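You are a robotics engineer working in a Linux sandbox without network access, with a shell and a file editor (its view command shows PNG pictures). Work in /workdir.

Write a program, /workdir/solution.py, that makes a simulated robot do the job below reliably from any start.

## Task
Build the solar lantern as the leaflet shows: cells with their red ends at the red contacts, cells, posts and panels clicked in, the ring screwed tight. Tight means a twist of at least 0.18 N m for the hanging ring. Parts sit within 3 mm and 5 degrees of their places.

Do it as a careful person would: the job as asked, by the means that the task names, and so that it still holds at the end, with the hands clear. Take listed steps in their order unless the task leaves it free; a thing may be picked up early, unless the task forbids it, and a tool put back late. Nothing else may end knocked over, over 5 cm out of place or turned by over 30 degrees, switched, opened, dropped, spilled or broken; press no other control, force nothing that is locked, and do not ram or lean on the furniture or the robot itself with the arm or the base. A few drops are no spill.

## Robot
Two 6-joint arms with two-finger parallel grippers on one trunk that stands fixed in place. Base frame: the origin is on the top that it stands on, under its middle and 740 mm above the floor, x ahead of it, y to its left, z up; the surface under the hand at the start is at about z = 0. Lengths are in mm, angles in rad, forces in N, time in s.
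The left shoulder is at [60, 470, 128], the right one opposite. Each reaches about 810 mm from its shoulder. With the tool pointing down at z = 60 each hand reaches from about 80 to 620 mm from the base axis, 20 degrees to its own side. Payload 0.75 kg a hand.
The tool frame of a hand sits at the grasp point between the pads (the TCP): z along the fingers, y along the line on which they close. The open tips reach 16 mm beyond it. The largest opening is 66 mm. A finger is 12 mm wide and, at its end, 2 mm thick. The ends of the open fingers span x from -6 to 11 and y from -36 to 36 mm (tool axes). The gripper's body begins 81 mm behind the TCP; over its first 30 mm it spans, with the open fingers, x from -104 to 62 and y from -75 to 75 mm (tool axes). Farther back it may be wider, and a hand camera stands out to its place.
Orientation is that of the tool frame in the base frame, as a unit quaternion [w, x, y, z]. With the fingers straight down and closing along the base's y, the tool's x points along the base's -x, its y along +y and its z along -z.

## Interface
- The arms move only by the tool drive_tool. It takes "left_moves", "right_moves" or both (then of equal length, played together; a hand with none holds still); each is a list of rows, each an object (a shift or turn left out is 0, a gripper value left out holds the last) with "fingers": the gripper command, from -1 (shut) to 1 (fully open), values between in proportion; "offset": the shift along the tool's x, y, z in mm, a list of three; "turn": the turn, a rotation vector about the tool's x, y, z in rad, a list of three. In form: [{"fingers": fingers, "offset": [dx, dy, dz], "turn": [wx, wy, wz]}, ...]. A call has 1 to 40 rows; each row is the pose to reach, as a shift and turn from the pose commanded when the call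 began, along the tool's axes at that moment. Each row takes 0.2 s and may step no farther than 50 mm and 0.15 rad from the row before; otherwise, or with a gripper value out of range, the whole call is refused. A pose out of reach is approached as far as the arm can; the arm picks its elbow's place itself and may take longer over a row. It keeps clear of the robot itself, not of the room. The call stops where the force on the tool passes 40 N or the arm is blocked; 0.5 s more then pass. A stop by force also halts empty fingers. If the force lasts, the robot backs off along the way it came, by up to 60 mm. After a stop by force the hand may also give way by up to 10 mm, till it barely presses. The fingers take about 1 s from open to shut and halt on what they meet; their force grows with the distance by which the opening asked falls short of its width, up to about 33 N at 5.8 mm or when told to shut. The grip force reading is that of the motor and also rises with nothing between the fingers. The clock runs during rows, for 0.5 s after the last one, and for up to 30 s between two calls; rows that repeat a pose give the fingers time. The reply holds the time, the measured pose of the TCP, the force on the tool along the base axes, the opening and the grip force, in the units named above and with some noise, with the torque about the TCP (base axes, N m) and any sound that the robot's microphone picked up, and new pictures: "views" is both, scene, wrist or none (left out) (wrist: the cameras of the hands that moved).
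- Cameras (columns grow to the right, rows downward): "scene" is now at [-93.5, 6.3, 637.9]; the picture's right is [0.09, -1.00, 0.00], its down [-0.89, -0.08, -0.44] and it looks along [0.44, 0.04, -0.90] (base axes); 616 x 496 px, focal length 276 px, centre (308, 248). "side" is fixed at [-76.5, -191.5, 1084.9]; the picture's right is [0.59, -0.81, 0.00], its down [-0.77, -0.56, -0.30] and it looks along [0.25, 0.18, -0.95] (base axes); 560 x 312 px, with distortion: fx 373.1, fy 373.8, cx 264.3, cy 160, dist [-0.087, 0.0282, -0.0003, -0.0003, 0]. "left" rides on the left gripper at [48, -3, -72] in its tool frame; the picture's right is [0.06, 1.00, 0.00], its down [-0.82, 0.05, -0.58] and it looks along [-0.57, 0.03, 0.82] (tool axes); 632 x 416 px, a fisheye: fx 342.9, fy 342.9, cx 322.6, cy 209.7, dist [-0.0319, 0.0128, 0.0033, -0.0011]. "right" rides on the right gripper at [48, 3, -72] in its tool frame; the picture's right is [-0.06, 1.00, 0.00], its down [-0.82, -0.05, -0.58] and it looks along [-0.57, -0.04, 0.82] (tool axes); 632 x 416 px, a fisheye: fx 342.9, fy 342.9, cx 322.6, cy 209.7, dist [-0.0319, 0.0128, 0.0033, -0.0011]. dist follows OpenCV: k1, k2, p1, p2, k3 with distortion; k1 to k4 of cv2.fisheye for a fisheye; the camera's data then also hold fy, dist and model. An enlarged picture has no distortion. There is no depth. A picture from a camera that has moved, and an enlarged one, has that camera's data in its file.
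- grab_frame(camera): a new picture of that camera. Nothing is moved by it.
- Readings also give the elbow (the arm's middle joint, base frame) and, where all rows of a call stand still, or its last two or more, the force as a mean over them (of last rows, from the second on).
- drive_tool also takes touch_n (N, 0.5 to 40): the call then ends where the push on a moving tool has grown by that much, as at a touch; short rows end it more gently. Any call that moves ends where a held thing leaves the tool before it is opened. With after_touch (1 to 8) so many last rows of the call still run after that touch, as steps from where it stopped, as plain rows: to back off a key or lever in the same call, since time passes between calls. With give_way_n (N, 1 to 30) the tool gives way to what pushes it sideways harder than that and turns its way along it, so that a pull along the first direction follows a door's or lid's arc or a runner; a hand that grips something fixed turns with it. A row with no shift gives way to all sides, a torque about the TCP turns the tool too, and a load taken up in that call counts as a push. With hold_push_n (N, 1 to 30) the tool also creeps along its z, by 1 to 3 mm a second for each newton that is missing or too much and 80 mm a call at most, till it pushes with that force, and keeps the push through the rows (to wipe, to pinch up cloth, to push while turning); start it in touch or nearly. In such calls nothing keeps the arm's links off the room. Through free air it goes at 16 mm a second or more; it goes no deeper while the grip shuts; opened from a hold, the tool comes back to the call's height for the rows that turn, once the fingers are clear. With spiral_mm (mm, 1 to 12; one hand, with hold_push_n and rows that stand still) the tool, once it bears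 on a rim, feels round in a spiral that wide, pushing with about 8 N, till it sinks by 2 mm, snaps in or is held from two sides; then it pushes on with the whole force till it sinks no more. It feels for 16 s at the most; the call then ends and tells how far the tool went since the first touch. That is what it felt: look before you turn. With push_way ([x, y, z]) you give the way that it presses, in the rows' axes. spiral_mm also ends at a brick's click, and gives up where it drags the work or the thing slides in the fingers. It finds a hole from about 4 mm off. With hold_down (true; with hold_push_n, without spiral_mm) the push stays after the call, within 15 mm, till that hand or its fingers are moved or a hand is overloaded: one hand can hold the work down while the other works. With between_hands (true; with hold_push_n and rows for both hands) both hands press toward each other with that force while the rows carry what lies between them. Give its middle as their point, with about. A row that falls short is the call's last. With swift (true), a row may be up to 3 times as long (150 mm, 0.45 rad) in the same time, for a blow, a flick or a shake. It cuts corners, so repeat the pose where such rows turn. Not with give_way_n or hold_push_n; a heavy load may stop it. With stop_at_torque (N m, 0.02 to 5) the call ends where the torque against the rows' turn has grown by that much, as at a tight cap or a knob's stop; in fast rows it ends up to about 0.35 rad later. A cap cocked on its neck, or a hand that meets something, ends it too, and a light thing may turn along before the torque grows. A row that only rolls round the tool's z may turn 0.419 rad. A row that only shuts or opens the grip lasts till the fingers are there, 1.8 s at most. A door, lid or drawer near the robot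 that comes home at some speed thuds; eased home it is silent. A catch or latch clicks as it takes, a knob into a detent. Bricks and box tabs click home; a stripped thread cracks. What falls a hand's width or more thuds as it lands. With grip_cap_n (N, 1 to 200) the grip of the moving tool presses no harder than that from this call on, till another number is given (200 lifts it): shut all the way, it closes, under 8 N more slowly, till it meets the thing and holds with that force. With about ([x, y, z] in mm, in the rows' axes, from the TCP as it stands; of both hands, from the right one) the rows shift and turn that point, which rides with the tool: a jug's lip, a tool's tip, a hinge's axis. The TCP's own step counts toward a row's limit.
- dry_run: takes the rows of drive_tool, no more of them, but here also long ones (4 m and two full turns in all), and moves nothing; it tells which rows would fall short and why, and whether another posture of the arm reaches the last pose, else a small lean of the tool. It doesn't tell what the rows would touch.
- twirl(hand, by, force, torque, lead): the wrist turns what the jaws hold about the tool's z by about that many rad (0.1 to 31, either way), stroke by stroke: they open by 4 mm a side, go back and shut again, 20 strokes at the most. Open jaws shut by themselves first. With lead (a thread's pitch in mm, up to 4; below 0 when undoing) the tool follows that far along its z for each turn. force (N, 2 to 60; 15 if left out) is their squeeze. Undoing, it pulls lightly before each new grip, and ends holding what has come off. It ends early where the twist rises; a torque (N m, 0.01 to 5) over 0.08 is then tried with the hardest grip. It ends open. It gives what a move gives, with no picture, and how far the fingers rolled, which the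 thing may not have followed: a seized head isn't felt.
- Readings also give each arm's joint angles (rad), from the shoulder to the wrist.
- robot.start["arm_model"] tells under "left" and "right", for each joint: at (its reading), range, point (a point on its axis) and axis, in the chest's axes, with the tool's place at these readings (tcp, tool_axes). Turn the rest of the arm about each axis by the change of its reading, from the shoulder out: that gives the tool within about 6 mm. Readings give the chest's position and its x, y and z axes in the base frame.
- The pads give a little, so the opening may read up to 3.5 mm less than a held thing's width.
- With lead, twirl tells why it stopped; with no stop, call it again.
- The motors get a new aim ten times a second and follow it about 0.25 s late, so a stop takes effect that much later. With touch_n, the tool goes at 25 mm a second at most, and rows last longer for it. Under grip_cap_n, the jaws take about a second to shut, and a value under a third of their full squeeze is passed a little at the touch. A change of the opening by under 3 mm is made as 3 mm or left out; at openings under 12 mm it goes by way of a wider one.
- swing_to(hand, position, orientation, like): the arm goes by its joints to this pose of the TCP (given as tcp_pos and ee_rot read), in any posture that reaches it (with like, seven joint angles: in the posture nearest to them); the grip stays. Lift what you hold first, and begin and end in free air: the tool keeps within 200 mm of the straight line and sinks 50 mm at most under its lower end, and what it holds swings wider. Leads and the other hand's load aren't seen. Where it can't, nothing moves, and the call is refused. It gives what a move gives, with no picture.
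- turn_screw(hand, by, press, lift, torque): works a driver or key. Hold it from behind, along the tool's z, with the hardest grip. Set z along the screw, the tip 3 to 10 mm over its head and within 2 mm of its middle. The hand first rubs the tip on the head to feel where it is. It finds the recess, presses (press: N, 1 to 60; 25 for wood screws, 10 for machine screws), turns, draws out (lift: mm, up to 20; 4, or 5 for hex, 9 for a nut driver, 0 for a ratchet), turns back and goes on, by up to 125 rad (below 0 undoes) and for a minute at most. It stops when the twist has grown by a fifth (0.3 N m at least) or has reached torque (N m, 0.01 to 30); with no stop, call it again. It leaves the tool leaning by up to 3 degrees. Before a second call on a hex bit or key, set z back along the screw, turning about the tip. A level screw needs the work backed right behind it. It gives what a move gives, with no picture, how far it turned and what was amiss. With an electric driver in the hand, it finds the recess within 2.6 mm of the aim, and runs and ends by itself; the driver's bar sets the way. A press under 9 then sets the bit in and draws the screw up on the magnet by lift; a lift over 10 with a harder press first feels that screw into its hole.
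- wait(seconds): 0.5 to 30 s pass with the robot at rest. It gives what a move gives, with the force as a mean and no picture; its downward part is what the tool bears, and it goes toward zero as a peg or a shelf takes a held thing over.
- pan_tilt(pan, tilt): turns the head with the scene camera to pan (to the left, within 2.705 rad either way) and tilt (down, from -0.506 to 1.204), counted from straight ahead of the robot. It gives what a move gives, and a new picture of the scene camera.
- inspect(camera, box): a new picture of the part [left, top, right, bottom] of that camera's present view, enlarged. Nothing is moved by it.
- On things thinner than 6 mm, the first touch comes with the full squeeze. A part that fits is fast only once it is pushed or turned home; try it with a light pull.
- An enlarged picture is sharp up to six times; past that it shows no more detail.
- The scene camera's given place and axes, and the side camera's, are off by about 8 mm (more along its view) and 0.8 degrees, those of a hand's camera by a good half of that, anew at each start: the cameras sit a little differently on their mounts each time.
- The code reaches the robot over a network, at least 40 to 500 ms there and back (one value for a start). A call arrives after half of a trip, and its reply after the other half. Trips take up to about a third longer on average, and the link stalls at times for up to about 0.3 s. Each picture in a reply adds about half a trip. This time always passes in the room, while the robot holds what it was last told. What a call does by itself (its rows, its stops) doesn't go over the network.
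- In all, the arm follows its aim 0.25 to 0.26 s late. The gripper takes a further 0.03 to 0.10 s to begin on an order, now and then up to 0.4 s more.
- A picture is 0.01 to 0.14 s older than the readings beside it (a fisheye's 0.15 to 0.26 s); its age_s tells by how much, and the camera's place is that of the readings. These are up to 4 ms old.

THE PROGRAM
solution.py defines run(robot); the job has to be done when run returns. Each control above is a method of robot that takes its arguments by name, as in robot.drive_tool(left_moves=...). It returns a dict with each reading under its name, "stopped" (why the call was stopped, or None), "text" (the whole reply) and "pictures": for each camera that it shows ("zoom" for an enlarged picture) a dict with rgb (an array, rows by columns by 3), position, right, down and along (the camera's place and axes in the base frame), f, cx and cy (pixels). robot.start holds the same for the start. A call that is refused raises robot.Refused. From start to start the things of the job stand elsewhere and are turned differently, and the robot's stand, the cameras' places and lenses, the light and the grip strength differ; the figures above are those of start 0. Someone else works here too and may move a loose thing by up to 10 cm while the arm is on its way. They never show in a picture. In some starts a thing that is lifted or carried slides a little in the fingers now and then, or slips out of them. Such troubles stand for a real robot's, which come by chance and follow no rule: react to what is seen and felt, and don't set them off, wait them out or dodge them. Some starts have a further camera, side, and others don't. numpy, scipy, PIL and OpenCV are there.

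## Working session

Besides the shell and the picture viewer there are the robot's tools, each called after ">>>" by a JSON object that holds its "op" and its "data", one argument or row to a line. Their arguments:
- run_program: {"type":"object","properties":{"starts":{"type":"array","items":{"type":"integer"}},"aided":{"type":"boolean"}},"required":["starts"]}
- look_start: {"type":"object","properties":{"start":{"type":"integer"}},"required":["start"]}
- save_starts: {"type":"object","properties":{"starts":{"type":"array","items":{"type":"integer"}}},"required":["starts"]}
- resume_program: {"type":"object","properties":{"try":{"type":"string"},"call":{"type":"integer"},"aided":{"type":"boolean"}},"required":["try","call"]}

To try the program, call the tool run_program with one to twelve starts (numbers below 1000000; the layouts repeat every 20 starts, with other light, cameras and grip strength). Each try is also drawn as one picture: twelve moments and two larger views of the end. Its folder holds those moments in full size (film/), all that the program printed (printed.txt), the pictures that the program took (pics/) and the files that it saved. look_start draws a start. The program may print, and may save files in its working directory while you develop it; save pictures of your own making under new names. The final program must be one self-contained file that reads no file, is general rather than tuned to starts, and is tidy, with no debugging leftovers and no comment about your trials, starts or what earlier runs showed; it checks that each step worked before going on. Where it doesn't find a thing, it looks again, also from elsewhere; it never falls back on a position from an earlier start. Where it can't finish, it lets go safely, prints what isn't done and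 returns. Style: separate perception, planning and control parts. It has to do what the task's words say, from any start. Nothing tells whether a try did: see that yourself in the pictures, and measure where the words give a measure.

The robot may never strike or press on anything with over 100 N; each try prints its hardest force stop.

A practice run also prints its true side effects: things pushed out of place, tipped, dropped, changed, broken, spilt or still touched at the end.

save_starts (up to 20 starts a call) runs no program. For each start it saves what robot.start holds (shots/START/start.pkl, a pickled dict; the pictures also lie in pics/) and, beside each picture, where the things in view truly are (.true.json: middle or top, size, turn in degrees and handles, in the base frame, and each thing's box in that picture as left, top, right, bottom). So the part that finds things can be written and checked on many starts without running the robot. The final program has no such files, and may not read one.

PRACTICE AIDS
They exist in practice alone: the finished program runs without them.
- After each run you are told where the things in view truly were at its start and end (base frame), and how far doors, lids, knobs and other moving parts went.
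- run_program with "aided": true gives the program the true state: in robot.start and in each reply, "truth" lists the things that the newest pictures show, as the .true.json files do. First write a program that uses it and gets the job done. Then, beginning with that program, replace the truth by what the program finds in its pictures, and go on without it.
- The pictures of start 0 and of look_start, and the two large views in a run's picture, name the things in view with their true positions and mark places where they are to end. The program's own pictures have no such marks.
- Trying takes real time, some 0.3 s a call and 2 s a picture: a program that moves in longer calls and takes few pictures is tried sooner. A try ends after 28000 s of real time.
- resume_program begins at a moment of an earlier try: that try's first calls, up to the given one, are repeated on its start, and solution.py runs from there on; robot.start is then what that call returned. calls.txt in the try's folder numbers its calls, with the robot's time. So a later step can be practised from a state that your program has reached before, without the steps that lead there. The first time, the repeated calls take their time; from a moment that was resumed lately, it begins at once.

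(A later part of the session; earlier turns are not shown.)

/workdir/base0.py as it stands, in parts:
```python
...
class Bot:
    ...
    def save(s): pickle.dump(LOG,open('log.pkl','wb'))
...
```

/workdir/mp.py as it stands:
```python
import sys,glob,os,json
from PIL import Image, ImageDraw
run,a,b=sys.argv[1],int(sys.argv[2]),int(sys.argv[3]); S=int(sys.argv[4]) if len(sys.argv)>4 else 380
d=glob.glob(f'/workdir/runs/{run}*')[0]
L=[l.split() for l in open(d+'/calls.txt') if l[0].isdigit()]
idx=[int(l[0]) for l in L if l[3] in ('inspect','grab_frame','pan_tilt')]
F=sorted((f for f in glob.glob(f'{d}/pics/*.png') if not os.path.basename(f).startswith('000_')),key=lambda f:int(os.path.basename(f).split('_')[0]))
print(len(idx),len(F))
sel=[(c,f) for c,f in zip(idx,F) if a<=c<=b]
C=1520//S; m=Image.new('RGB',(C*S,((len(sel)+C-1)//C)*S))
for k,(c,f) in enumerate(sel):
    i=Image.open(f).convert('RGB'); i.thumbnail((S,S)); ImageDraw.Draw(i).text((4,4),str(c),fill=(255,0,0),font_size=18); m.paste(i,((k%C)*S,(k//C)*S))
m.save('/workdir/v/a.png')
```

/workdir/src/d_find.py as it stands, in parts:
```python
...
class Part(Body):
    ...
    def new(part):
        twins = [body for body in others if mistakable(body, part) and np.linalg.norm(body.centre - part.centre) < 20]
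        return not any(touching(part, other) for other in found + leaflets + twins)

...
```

View /workdir/v/a.png

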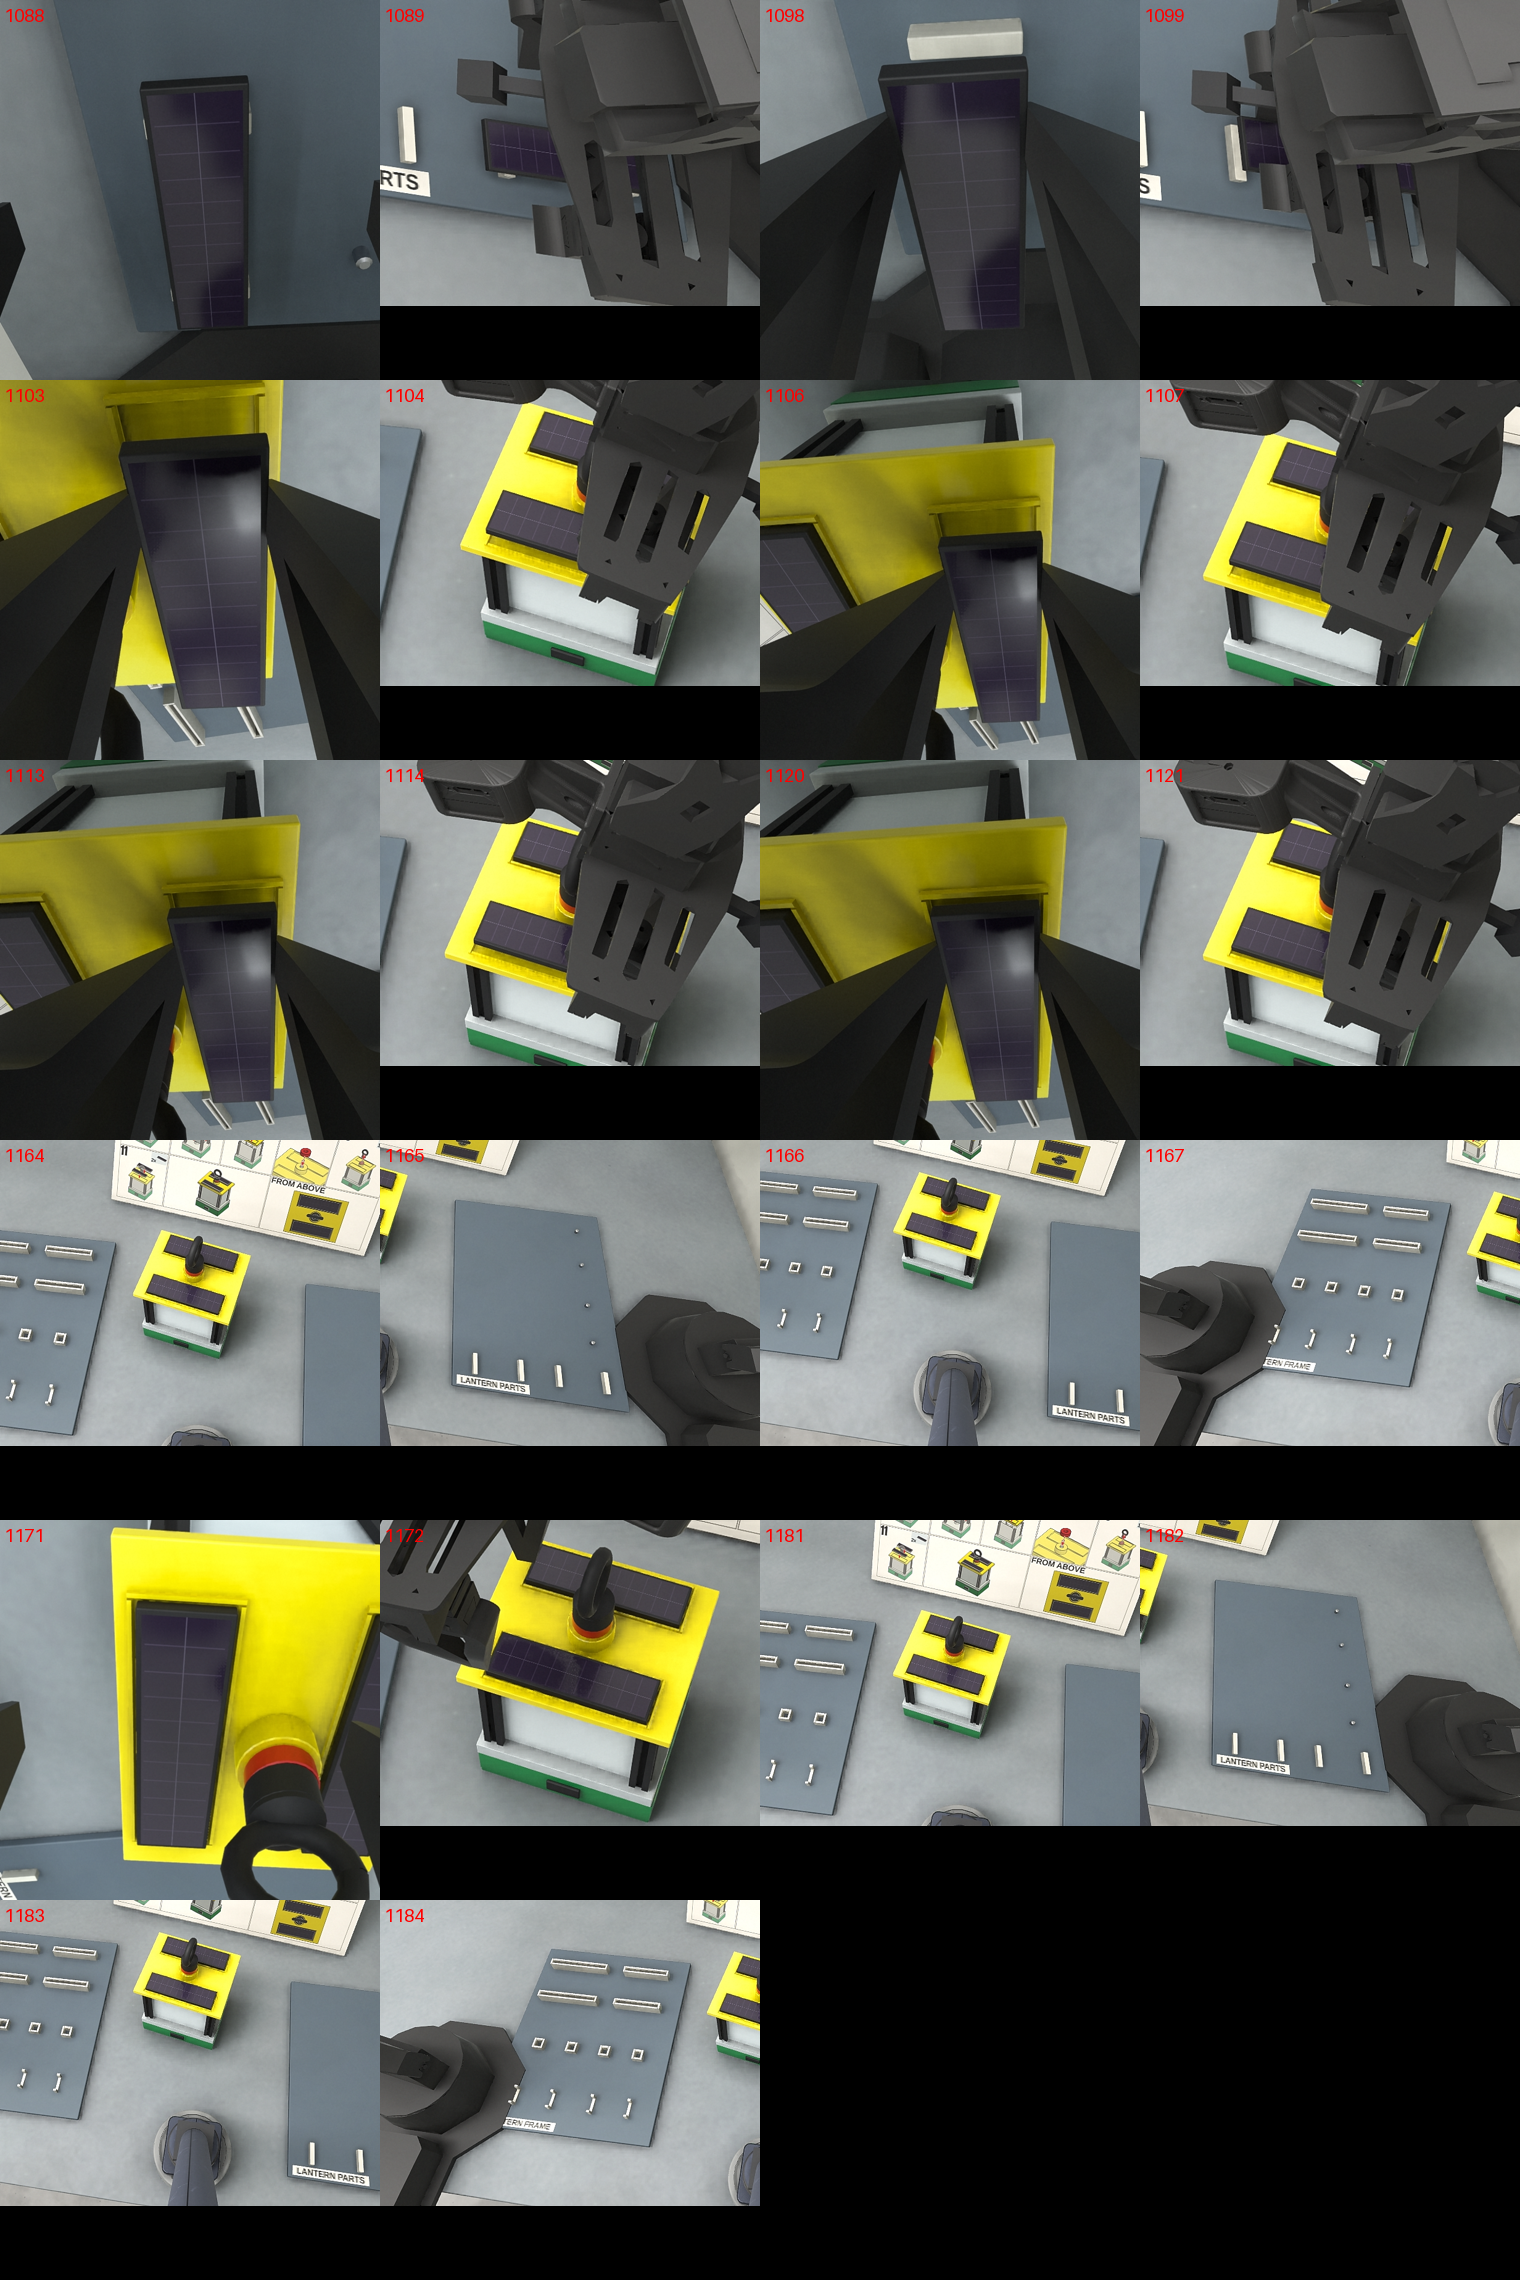

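```bash
cd /workdir && python3 mp.py 078_start168 1120 1121 700 && cp v/a.png v/b.png && python3 mp.py 078_start168 1171 1172 700 && python3 - <<'E'
from PIL import Image
a,b=Image.open('v/b.png'),Image.open('v/a.png'); m=Image.new('RGB',(a.width,1290)); m.paste(a,(0,0)); m.paste(b,(0,645)); m.save('v/b.png')
E
python3 mp.py 078_start168 1188 1235 300; awk '$1>=1185 && $1<=1240 {printf "%s:%s ", $1, substr($4,1,1)}' runs/078_start168/calls.txt; sed -n '/^PANEL/,/^LEAF/p' src/b_kit.py; grep -n -A8 "^def panel_shape" src/b_kit.py
```

```text
393 393
393 393
393 393
1185:d 1186:d 1187:w 1188:i 1189:i 1190:d 1191:d 1192:d 1193:d 1194:d 1195:d 1196:w 1197:i 1198:i 1199:d 1200:w 1201:i 1202:i 1203:w 1204:i 1205:i 1206:d 1207:d 1208:d 1209:d 1210:d 1211:d 1212:d 1213:d 1214:i 1215:i 1216:i 1217:i 1218:d 1219:d 1220:d 1221:d 1222:d 1223:d 1224:d 1225:d 1226:d 1227:d 1228:d 1229:d 1230:i 1231:i 1232:i 1233:i 1234:i 1235:i 1236:d 1237:d 1238:w 1239:i 1240:i PANEL = Kind("solar panel", panel_shape(), "solar", 180, 16, 26, leaning(30, 1, (0, 10, 20)) + leaning(38, 1, (0, 10)),
             turns(180), 2, [ROOF], click=34, proud=7)
ON_THE_ROD = (DECK, COLUMN, CONE, ROOF, SEAL)

# The leaflet's steps: each part and its seat in the base's frame.
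STEPS = ([(CELL, flat(0, y, 14.6)) for y in (21, -21)]
         + [(DECK, flat(0, 0, 23)), (COLUMN, flat(0, 0, 51)), (CONE, flat(0, 0, 107))]
         + [(POST, flat(s * 46, t * 36, 30.6)) for s in (1, -1) for t in (1, -1)]
         + [(WIDE_PANE, flat(0, t * 36, 39)) for t in (1, -1)]
         + [(NARROW_PANE, flat(s * 46, 0, 39, 90)) for s in (1, -1)]
         + [(ROOF, flat(0, 0, 118.2)), (SEAL, flat(0, 0, 141.2)), (RING, flat(0, 0, 154))]
         + [(PANEL, flat(0, y, 128.8)) for y in (31, -31)])
106:def panel_shape():
107-    return Shape([block(both(45), both(13), (0, 5), "solar")])
108-
109-
110-def leaflet_shape():
111-    return Shape([block((0, 2), both(214), (0, 296), "paper", at=Pose(R=rot_y(35)))])
112-
113-
114-def foot_shape():
```

View /workdir/v/b.png

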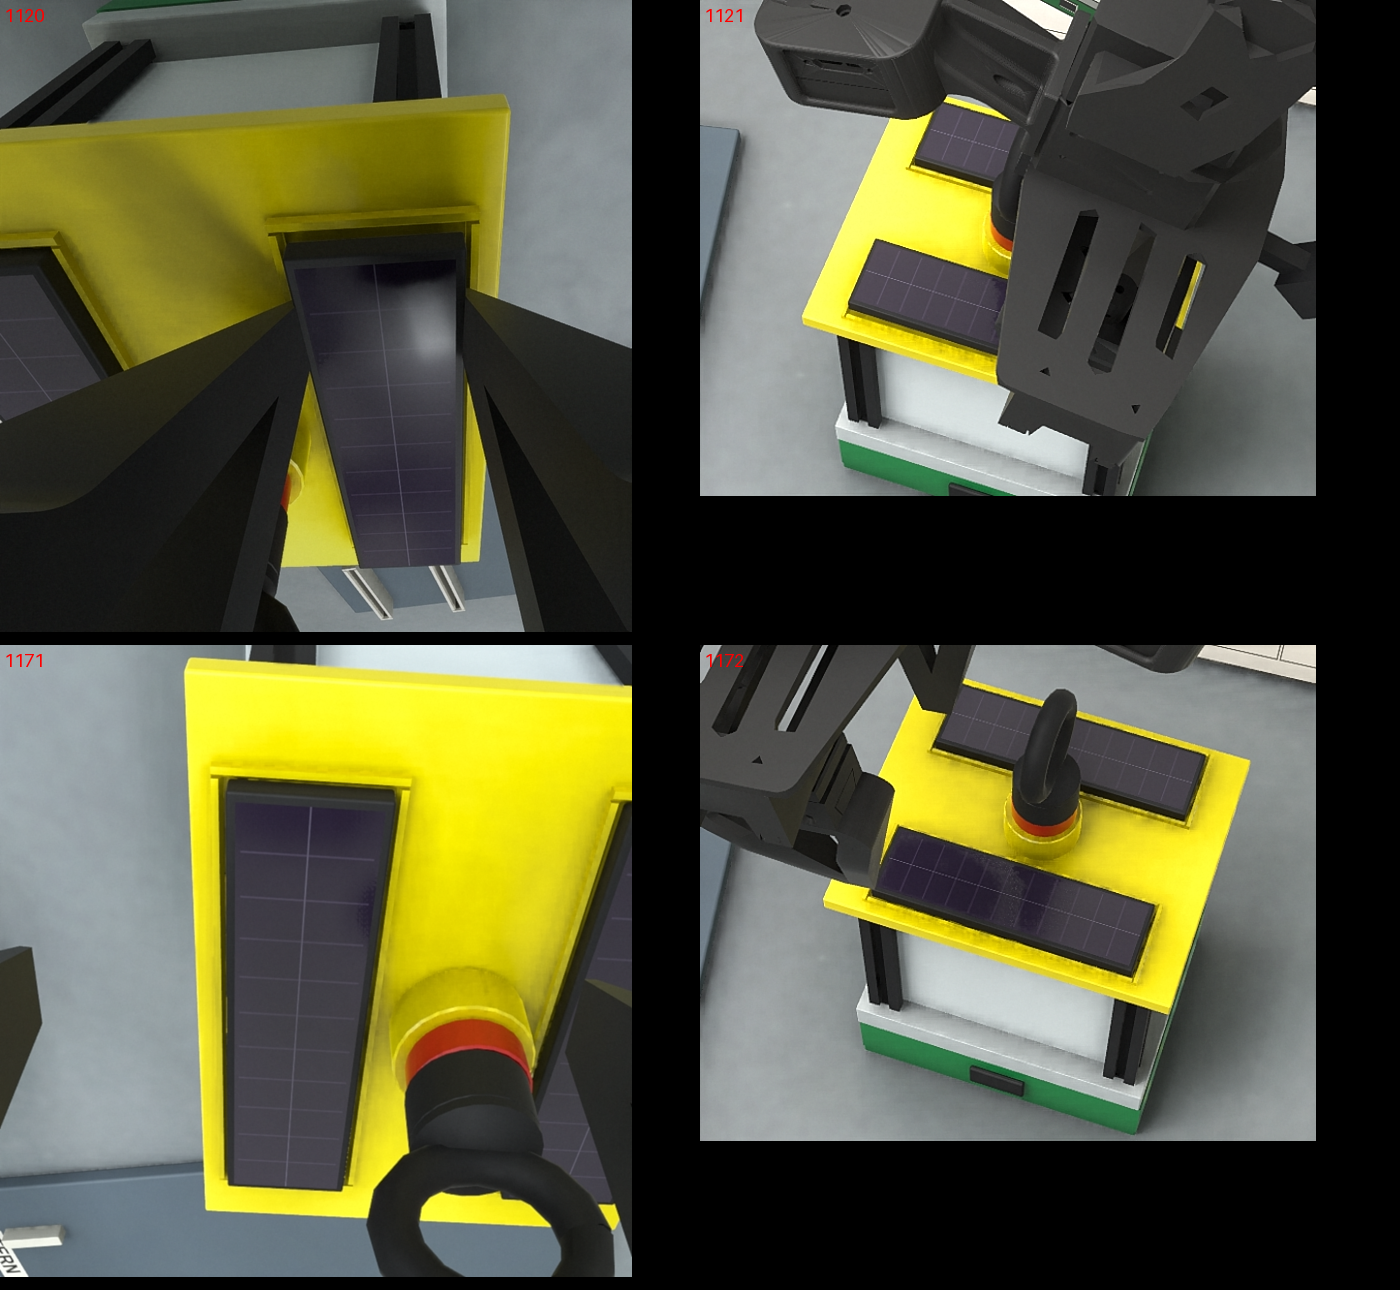

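View /workdir/v/a.png

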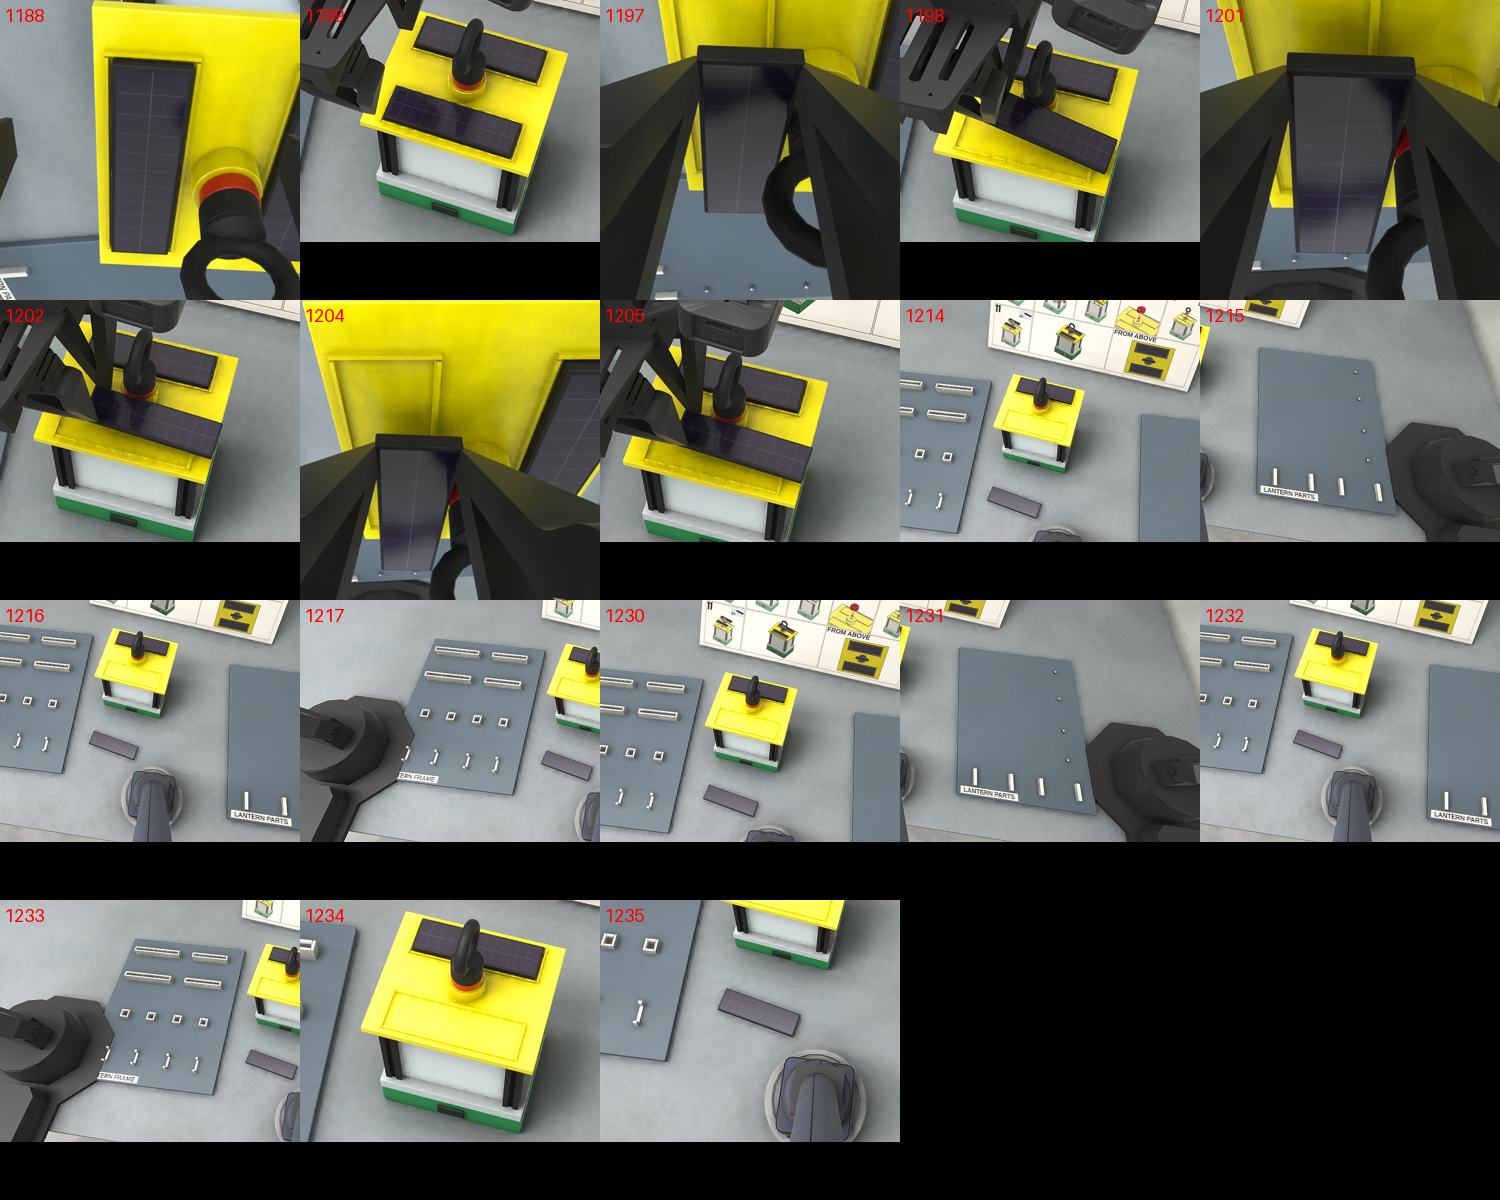

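```bash
cd /workdir && grep -l "panel doesn't click" runs/*/printed.txt runs/*/log.txt 2>/dev/null; python3 - <<'E'
import glob,re,collections
n=0; H=collections.Counter(); rows=[]
for f in sorted(glob.glob('/workdir/runs/0[45]*/log.txt')):
    t=open(f).read()
    for m in re.finditer(r'> secure solar panel\n(.*?)(?=clicks \d|! install)',t,re.S):
        s=m.group(1); pushes=s.count('> push'); 
        before=s.split("'heard")[0] if 'snap' in s else s
        pr=re.findall(r'< press (\S+)',before)
        H[(pushes,'snap' in s)]+=1
        F=re.findall(r'< press \S+ .*?F\[([^\]]*)\]',s)
        rows.append((f.split('/')[-2],pushes,len(pr),F[-1] if F else None))
print(H)
print(collections.Counter(r[2] for r in rows if r[1]==1))
for r in rows:
    if r[1]>1: print(r)
E
```

```text
runs/039_start44/printed.txt
runs/043_start66/printed.txt
runs/044_start77/printed.txt
runs/049_start98/printed.txt
runs/054_start116/printed.txt
runs/054_start117/printed.txt
runs/059_start155/printed.txt
runs/078_start168/printed.txt
runs/078_start171/printed.txt
runs/039_start44/log.txt
runs/043_start66/log.txt
runs/044_start77/log.txt
runs/049_start98/log.txt
runs/054_start116/log.txt
runs/054_start117/log.txt
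Counter({(1, True): 111, (10, False): 5, (6, True): 2})
Counter({4: 100, 3: 5, 5: 4, 0: 2})
('040_start56', 6, 0, ' 2.6  3.  22.6')
('040_start56', 6, 0, '-1.6  5.8 20.9')
('043_start66', 10, 15, ' 0.7 -0.6 34.4')
('044_start77', 10, 36, '-1.2  3.1 22.3')
('049_start98', 10, 36, ' -3.  -11.2  17.6')
('054_start116', 10, 36, '-0.9  1.1 24. ')
('054_start117', 10, 16, '-0.7 -0.2 32.2')
```

```bash
cd /workdir && grep -v "confirm" runs/057_start145/log.txt | sed -n '/=== STEP 17/,$p' | cut -c1-250
```

```text
[966 1573s] === STEP 17 call 966 real 1862 setbacks 0
[966 1573s] > install solar panel (0.0,-31.0,128.8 y0.0 l0.0)
[966 1573s]  > fetch solar panel (0.0,-31.0,128.8 y0.0 l0.0)
[966 1573s]   > take solar panel Grasp
[966 1573s]    > grasp solar panel Grasp
[968 1583s]     < travel Room (20.7,-269.3,78.6 y89.3 l170.1)  miss [-2.55  0.22 -0.65][-0.32  0.21  0.26] F[-0.7  5.7  0.5] w0.0
[969 1585s]     > locate right solar panel
[972 1586s]      track solar panel [287, 288] 1.00/293 0.97/106  => -0.6 -0.3 -0.0 |0.1 0.0 -0.2
[972 1586s]     < locate 0.67 
[974 1590s]     < slide (21.2,-274.2,54.0 y89.2 l170.1)  miss [-0.54 -0.25 -0.25][-0.54 -0.16 -0.32] F[-1.5  1.   3.7] w38.0
[975 1592s]     < slide (21.2,-277.6,34.3 y89.2 l170.1)  miss [-1.9  -0.06  0.35][-0.27  0.25 -0.23] F[ 0.6 -0.1  2.5] w38.0
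[976 1593s]     < slide (21.2,-277.6,34.3 y89.2 l170.1)  miss [-0.8   0.13  0.05][-0.17  0.14 -0.01] F[-2.9  4.5  0. ] w38.0
[978 1596s]    < slide (20.5,-277.6,59.3 y89.2 l169.9)  miss [-0.93  0.17  0.99][-0.41 -0.18 -0.15] F[ 1.6 -0.4 -5.6] w25.0
[978 1596s]    > check_grip right
[981 1597s]     track solar panel [289, 290] 0.97/304 0.90/31  => -0.5 0.0 -0.3 |-0.1 0.5 -0.5
[981 1597s]  < fetch right 
[981 1597s]  > insert right (0.0,-31.0,128.8 y0.0 l0.0)
[983 1612s]   < travel Room (162.7,-2.9,159.3 y-107.6 l169.4)  miss [ 2.39 -0.35 -0.47][ 0.14 -0.18 -0.23] F[0.1 2.1 3. ] w24.8 load(-0.4,-28.5,140.4 y-0.2 l0.2)
[983 1612s]   > enter right (-0.0,-31.0,128.8 y-0.0 l0.0)
[983 1612s]    > size_up right (-0.0,-31.0,128.8 y-0.0 l0.0)
[983 1612s]     > check_grip right
[986 1613s]      track solar panel [291, 292] 0.98/311 0.91/117  => 0.1 -0.0 -0.0 |0.0 -0.2 0.2
[989 1615s]     refine [293, 294] roof 0.77/359, solar panel 0.97/334 ; base -0.6 0.0 -0.3 |-0.0 0.1 -0.0; scene -0.8 -0.1 -0.6 |0.0 -0.0 0.0; pinch 0.1 0.0 -0.4 |-0.1 0.2 0.0
[990 1617s]    < slide (162.6,-2.9,159.1 y-107.4 l168.0)  miss [ 1.32 -0.27 -1.06][ 0.11  0.2  -0.56] F[ 2.  11.1  1.2] w24.8 load(0.0,-29.4,140.8 y-0.6 l1.3)
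[991 1619s]    < slide (162.6,-2.9,159.1 y-107.4 l168.0)  miss [ 1.16 -0.07  1.05][ 0.01 -0.36  0.02] F[-0.5 -5.2 -4. ] w24.8 load(-0.1,-29.8,142.9 y0.0 l1.4)
[992 1620s]    < slide (162.6,-2.9,159.1 y-107.4 l168.0)  miss [ 0.55 -0.16 -1.45][-0.02 -0.14 -0.17] F[-0.8 -1.   1.3] w24.8 load(0.2,-30.3,140.4 y-0.2 l1.3)
[993 1621s]    < dip (162.7,-2.3,148.7 y-107.4 l169.3) 7  miss [-0.86  0.22  8.62] droop[-2.64 -4.09] F[-0.8 -0.9  1.4] w24.8 load(0.0,-31.9,139.4 y0.5 l1.2)
[996 1622s]    refine [295, 296] roof 0.76/363, solar panel 0.93/118 ; base -0.1 -0.0 -0.3 |0.0 0.1 -0.0; scene -0.8 -0.0 -0.8 |0.0 -0.0 0.0
[997 1624s]    < dip (162.6,-2.3,148.7 y-107.4 l169.3) 3.50  miss [ 0.38 -0.14  3.72] droop[-3.93 -4.38] F[-1.  -4.3 -0.6] w24.8 load(0.0,-30.6,134.5 y0.4 l0.7)
[998 1625s]    < dip (162.6,-2.3,148.7 y-107.4 l169.3) -4.50  miss [0.16 0.64 1.55] droop[-3.93 -4.38] F[ 1.9 -2.3  5.7] w24.8 load(-0.7,-31.0,132.3 y0.5 l0.6)
[998 1625s]   < enter True 
[998 1625s]   > lower right (-0.0,-31.0,128.8 y-0.0 l0.0)
[999 1626s]    < slide (162.6,-2.3,143.7 y-107.4 l169.3)  miss [0.19 0.54 6.13][ 0.79 -0.28  0.36] F[-0.6 -4.5  8.3] w24.8 load(-0.8,-31.2,132.4 y0.4 l0.8)
[1000 1628s]    < relax  F[ 1.5  1.1 -0.6] w24.8 load(-0.7,-31.1,132.5 y0.4 l0.8)
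[1003 1629s]    refine [297, 298] roof 0.74/361, solar panel 0.92/113 ; base -0.3 -0.0 -0.2 |0.0 0.1 -0.1; scene -0.9 -0.1 -0.6 |0.0 -0.0 -0.0
[1003 1629s]   < lower True 
[1003 1629s]  < insert (-0.0,-31.0,128.8 y-0.0 l0.0) 
[1003 1629s]  > fasten right (-0.0,-31.0,128.8 y-0.0 l0.0)
[1003 1629s]   > let_go right base (-0.0,-31.0,128.8 y-0.0 l0.0)
[1005 1633s]    < slide (159.7,-9.5,189.4 y-107.2 l168.4)  miss [ 0.67 -0.07  2.23][ 0.27  0.04 -0.26] F[ 1.6 -0.1 -5.2] w28.9
[1006 1634s]  > secure solar panel
[1006 1634s]   > push solar panel
[1006 1634s]    > touch
[1008 1640s]     < travel Room (168.4,27.1,170.3 y-57.4 l168.0)  miss [ 0.88 -0.15  0.49][0.07 0.02 0.32] F[ -2.1 -11.6  -4.8] w0.0
[1009 1642s]     < slide (168.4,27.1,155.3 y-57.4 l168.0)  miss [ 0.29 -0.6   0.  ][-0.13  0.15  0.26] F[2.  1.  3.7] w0.0
[1010 1643s]     < slide (168.4,27.1,148.3 y-57.4 l168.0)  miss [ 0.41 -0.29  3.98][0.07 0.06 0.17] F[0.3 0.8 9.2] w0.0
[1010 1643s]    < touch right 
[1010 1643s]    > press_home right 34
[1011 1645s]     < press int64 8.59 F[ 0.3 -3.8  7.7] w0.0
[1012 1646s]     < press int64 11.24 F[ 0.9 -0.4 11.2] w0.0
[1013 1648s]     < press int64 16.24 F[ 0.9  0.8 16.2] w0.0
[1014 1650s]     < press int64 18.83 F[ 0.5 -2.9 18.6] w0.0
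[1015 1651s]      CALL drive_tool None ['heard: snap']
[1015 1651s]     < press int64 25.46 F[ 1.7  6.7 24.5] w0.0
[1016 1653s]     < relax  F[1.3 6.5 2. ] w0.0
[1017 1656s]    < slide (168.4,26.7,176.4 y-58.0 l167.9)  miss [0.25 0.11 1.09][ 0.23  0.03 -0.04] F[ 0.4 -0.9 -4.4] w0.0
[1017 1656s] clicks 8
[1017 1656s] TRUE base (196.0,20.0,0.0 y-106.0 l0.0) 
[1017 1656s] > finish
[1017 1656s]  > put_away left
[1017 1656s]  > withdraw left
[1017 1656s]  > put_away right
[1017 1656s]  > withdraw right
[1019 1659s]   < slide (163.8,22.3,210.3 y-58.1 l167.8)  miss [-0.05 -0.27  0.7 ][ 0.23  0.   -0.11] F[-0.6 -0.4 -4.3] w6.0
[1020 1665s]  < travel Room (340.0,-423.0,240.0 y-170.5 l180.0)  miss [-2.22 -2.36  0.97][ 0.03  0.14 -0.1 ] F[5.6 1.6 3.8] w6.0
[1021 1665s] TRUE base (196.0,20.0,0.0 y-106.0 l0.0) lantern base [0. 0.] z0.0 y0 t0; lantern deck [1. 1.] z24.0 y0 t0; led column [1. 1.] z52.0 y-180 t0; mirror cone [1. 1.] z108.0 y-117 t0; wide frosted pane [  1. -35.] z40.0 y0 t0; narrow frosted 
[1021 1665s] end call 1021 real 1932
```

```bash
cd /workdir && cmp solution.py solution_078.py && echo same && wc -l solution.py && python3 -m py_compile solution.py && echo compiled && grep -nE "open\(|pickle|np\.load|imwrite|\.save\(|truth|TODO|DEBUG|debug" solution.py | head -30; grep -n "print(" solution.py | head -40
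```

```text
same
2804 solution.py
compiled
2349:                print(f"Step {self.done + 1}: {setback}.")
2800:        print("Not done: " + ", ".join(undone) + ".")
2802:        print(f"{builder.unheard} of the click fits did not take.")
2804:        print(f"The lantern is built; the ring took a twist of {builder.rise():.2f} N m.")
```

```bash
cd /workdir && grep -nE "#.*(start [0-9]|trial|run [0-9]|earlier|tried|practice|seen in|showed)" solution.py | head -30; grep -niE "trial|practice|earlier run|start [0-9]+" solution.py | head -20; sed -n 1,60p solution.py; ls runs | tail -15
```

```text
1122:        return 0.7 * match      # with nothing to lean on, it is more likely a flat one, seen in false perspective
2112:            # A single earlier sighting is no more to be trusted than the new one, and must not bar all that follow.
1064:            trial = Body(kind.shape, lying_at(anchor))
1065:            for score, shift in Fit({trial: spread()}, others if lift else []).shifts(view, [trial], 2 * SLIDE, 3)[1]:
2263:        trials = [Part(kind, place @ flat(0, 0, 0, yaw)) for yaw in range(0, max(kind.period, 1), 10)]
2264:        match, part = max(((confirm(view, part, self.everything(), 2), part) for part in trials), key=lambda entry: entry[0])
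import contextlib
import copy
import itertools
from dataclasses import dataclass, field

import cv2
import numpy as np
from scipy.ndimage import maximum_filter1d
from scipy.optimize import least_squares
from scipy.spatial.transform import Rotation

# ---------------------------------------------------------------- geometry


def rot(vector):
    return cv2.Rodrigues(np.array(vector, float))[0]


def rot_x(degrees):
    return rot([np.radians(degrees), 0, 0])


def rot_y(degrees):
    return rot([0, np.radians(degrees), 0])


def rot_z(degrees):
    return rot([0, 0, np.radians(degrees)])


def rotvec(matrix):
    return Rotation.from_matrix(matrix).as_rotvec()


def from_axes(x, y, z):
    """The rotation nearest to three rounded axes."""
    u, _, v = np.linalg.svd(np.array([x, y, z], float).T)
    return u @ v


def unit(v):
    v = np.asarray(v, float)
    return v / (np.linalg.norm(v, axis=-1, keepdims=True) + 1e-12)


def wrap(degrees, period=360.0):
    return (degrees + period / 2) % period - period / 2


class Pose:
    """A rigid placement: a @ b chains two of them, a(points) maps points."""

    def __init__(self, p=(0, 0, 0), R=None):
        self.p = np.array(p, float)
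        self.R = np.eye(3) if R is None else np.array(R, float)

    def __matmul__(self, other):
        return Pose(self.R @ other.p + self.p, self.R @ other.R)

    def __call__(self, points):
075_start145
076_start145
077_start145
078_start163
078_start164
078_start165
078_start166
078_start167
078_start168
078_start169
078_start170
078_start171
078_start172
078_start173
078_start174
```

```bash
cd /workdir && grep -n "^class \|^def \|    def " src/h_job.py src/g_bench.py && grep -n "PANEL" src/*.py
```

```text
src/h_job.py:14:def noting(hand, goal):
src/h_job.py:23:class Builder:
src/h_job.py:26:    def __init__(self, bench):
src/h_job.py:32:    def build(self):
src/h_job.py:45:    def finish(self):
src/h_job.py:52:    def recover(self):
src/h_job.py:70:    def withdraw(self, hand):
src/h_job.py:78:    def give_up_grip(self, hand):
src/h_job.py:82:    def put_away(self, hand):
src/h_job.py:90:    def resting_place(self, hand):
src/h_job.py:97:    def square_up(self, hand):
src/h_job.py:114:    def install(self, kind, seat):
src/h_job.py:125:    def stand_lantern(self):
src/h_job.py:143:    def fetch(self, kind, seat):
src/h_job.py:173:    def regrip(self, part):
src/h_job.py:182:    def grasp(self, part, grasp):
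src/h_job.py:210:    def take(self, part, grasp):
src/h_job.py:219:    def draw_out(self, hand):
src/h_job.py:226:    def carry(self, hand, place):
src/h_job.py:230:    def set_down(self, hand, place):
src/h_job.py:237:    def let_go(self, hand, parent, local):
src/h_job.py:244:    def insert(self, hand, seat):
src/h_job.py:265:    def over(self, hand, seat, height):
src/h_job.py:269:    def height(self, hand, seat):
src/h_job.py:273:    def size_up(self, hand, seat):
src/h_job.py:291:    def enter(self, hand, seat):
src/h_job.py:296:        def aim():
src/h_job.py:299:        def entered():
src/h_job.py:321:    def lower(self, hand, seat):
src/h_job.py:342:    def fasten(self, hand, seat):
src/h_job.py:355:    def clicks_due(self):
src/h_job.py:358:    def press_home(self, hand, point, hardest):
src/h_job.py:369:    def secure(self, latest):
src/h_job.py:381:    def push(self, part):
src/h_job.py:390:    def turn_over(self, part, flip):
src/h_job.py:417:    def drag(self, part):
src/h_job.py:431:    def touch(self, point, way=np.zeros(3)):
src/h_job.py:447:    def rise(self):
src/h_job.py:451:    def tight(self):
src/h_job.py:454:    def screw(self, hand):
src/h_job.py:474:    def wind_back(self, hand, height):
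src/h_job.py:487:def run(robot):
src/g_bench.py:13:def in_grip(kind, slide=1.5, yaw=1.5):
src/g_bench.py:18:class Bench:
src/g_bench.py:21:    def __init__(self, robot):
src/g_bench.py:32:    def everything(self):
src/g_bench.py:35:    def lantern(self, kinds=None):
src/g_bench.py:38:    def loose(self, kind=None):
src/g_bench.py:41:    def seated(self, kind, seat):
src/g_bench.py:45:    def on_lantern(self, part):
src/g_bench.py:48:    def missing(self):
src/g_bench.py:56:    def surroundings(self, part):
src/g_bench.py:60:    def forget_failures(self):
src/g_bench.py:65:    def spots(self, part):
src/g_bench.py:68:    def room(self, hand):
src/g_bench.py:71:    def park(self, hand):
src/g_bench.py:76:    def make_way(self, hand):
src/g_bench.py:81:    def look(self, hand, points=None, margin=12):
src/g_bench.py:86:    def tiles(self):
src/g_bench.py:91:    def prepare(self, attempt):
src/g_bench.py:122:    def calibrate(self, hand, attempt):
src/g_bench.py:136:    def take_bearing(self, hand, landmark, sure, yaw, tilt, distance):
src/g_bench.py:161:    def track(self, views, bodies, frame, near, far, reach, variants=()):
src/g_bench.py:182:    def watch(self, hand, part, margin):
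src/g_bench.py:186:    def locate(self, hand, part, lean=3):
src/g_bench.py:197:    def check_grip(self, hand):
src/g_bench.py:205:    def show_pane(self, hand):
src/g_bench.py:221:    def check_pane(self, hand):
src/g_bench.py:226:        def across(play):
src/g_bench.py:235:    def in_scene(self, part):
src/g_bench.py:242:    def sight(self, hand, play, grip_too=False):
src/g_bench.py:254:    def fit_lantern(self, sights, play, free):
src/g_bench.py:266:    def follow_lantern(self):
src/g_bench.py:272:    def find_lantern(self):
src/g_bench.py:283:    def still_there(self, tiles, part):
src/g_bench.py:289:    def lose(self, part):
src/g_bench.py:293:    def survey(self, kind, seat):
src/g_bench.py:302:    def check_seat(self, kind, seat):
src/g_bench.py:316:    def peer_at(self, hand, point):
src/g_bench.py:324:    def nearest_hand(self, point):
src/g_bench.py:327:    def examine(self, part):
src/g_bench.py:342:    def search(self, kind):
src/b_kit.py:239:PANEL = Kind("solar panel", panel_shape(), "solar", 180, 16, 26, leaning(30, 1, (0, 10, 20)) + leaning(38, 1, (0, 10)),
src/b_kit.py:250:         + [(PANEL, flat(0, y, 128.8)) for y in (31, -31)])
src/h_job.py:300:            return kind is PANEL or kind.entry - self.height(hand, seat) > (2.8 if kind in (CELL, POST, RING) else 3.9)
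```

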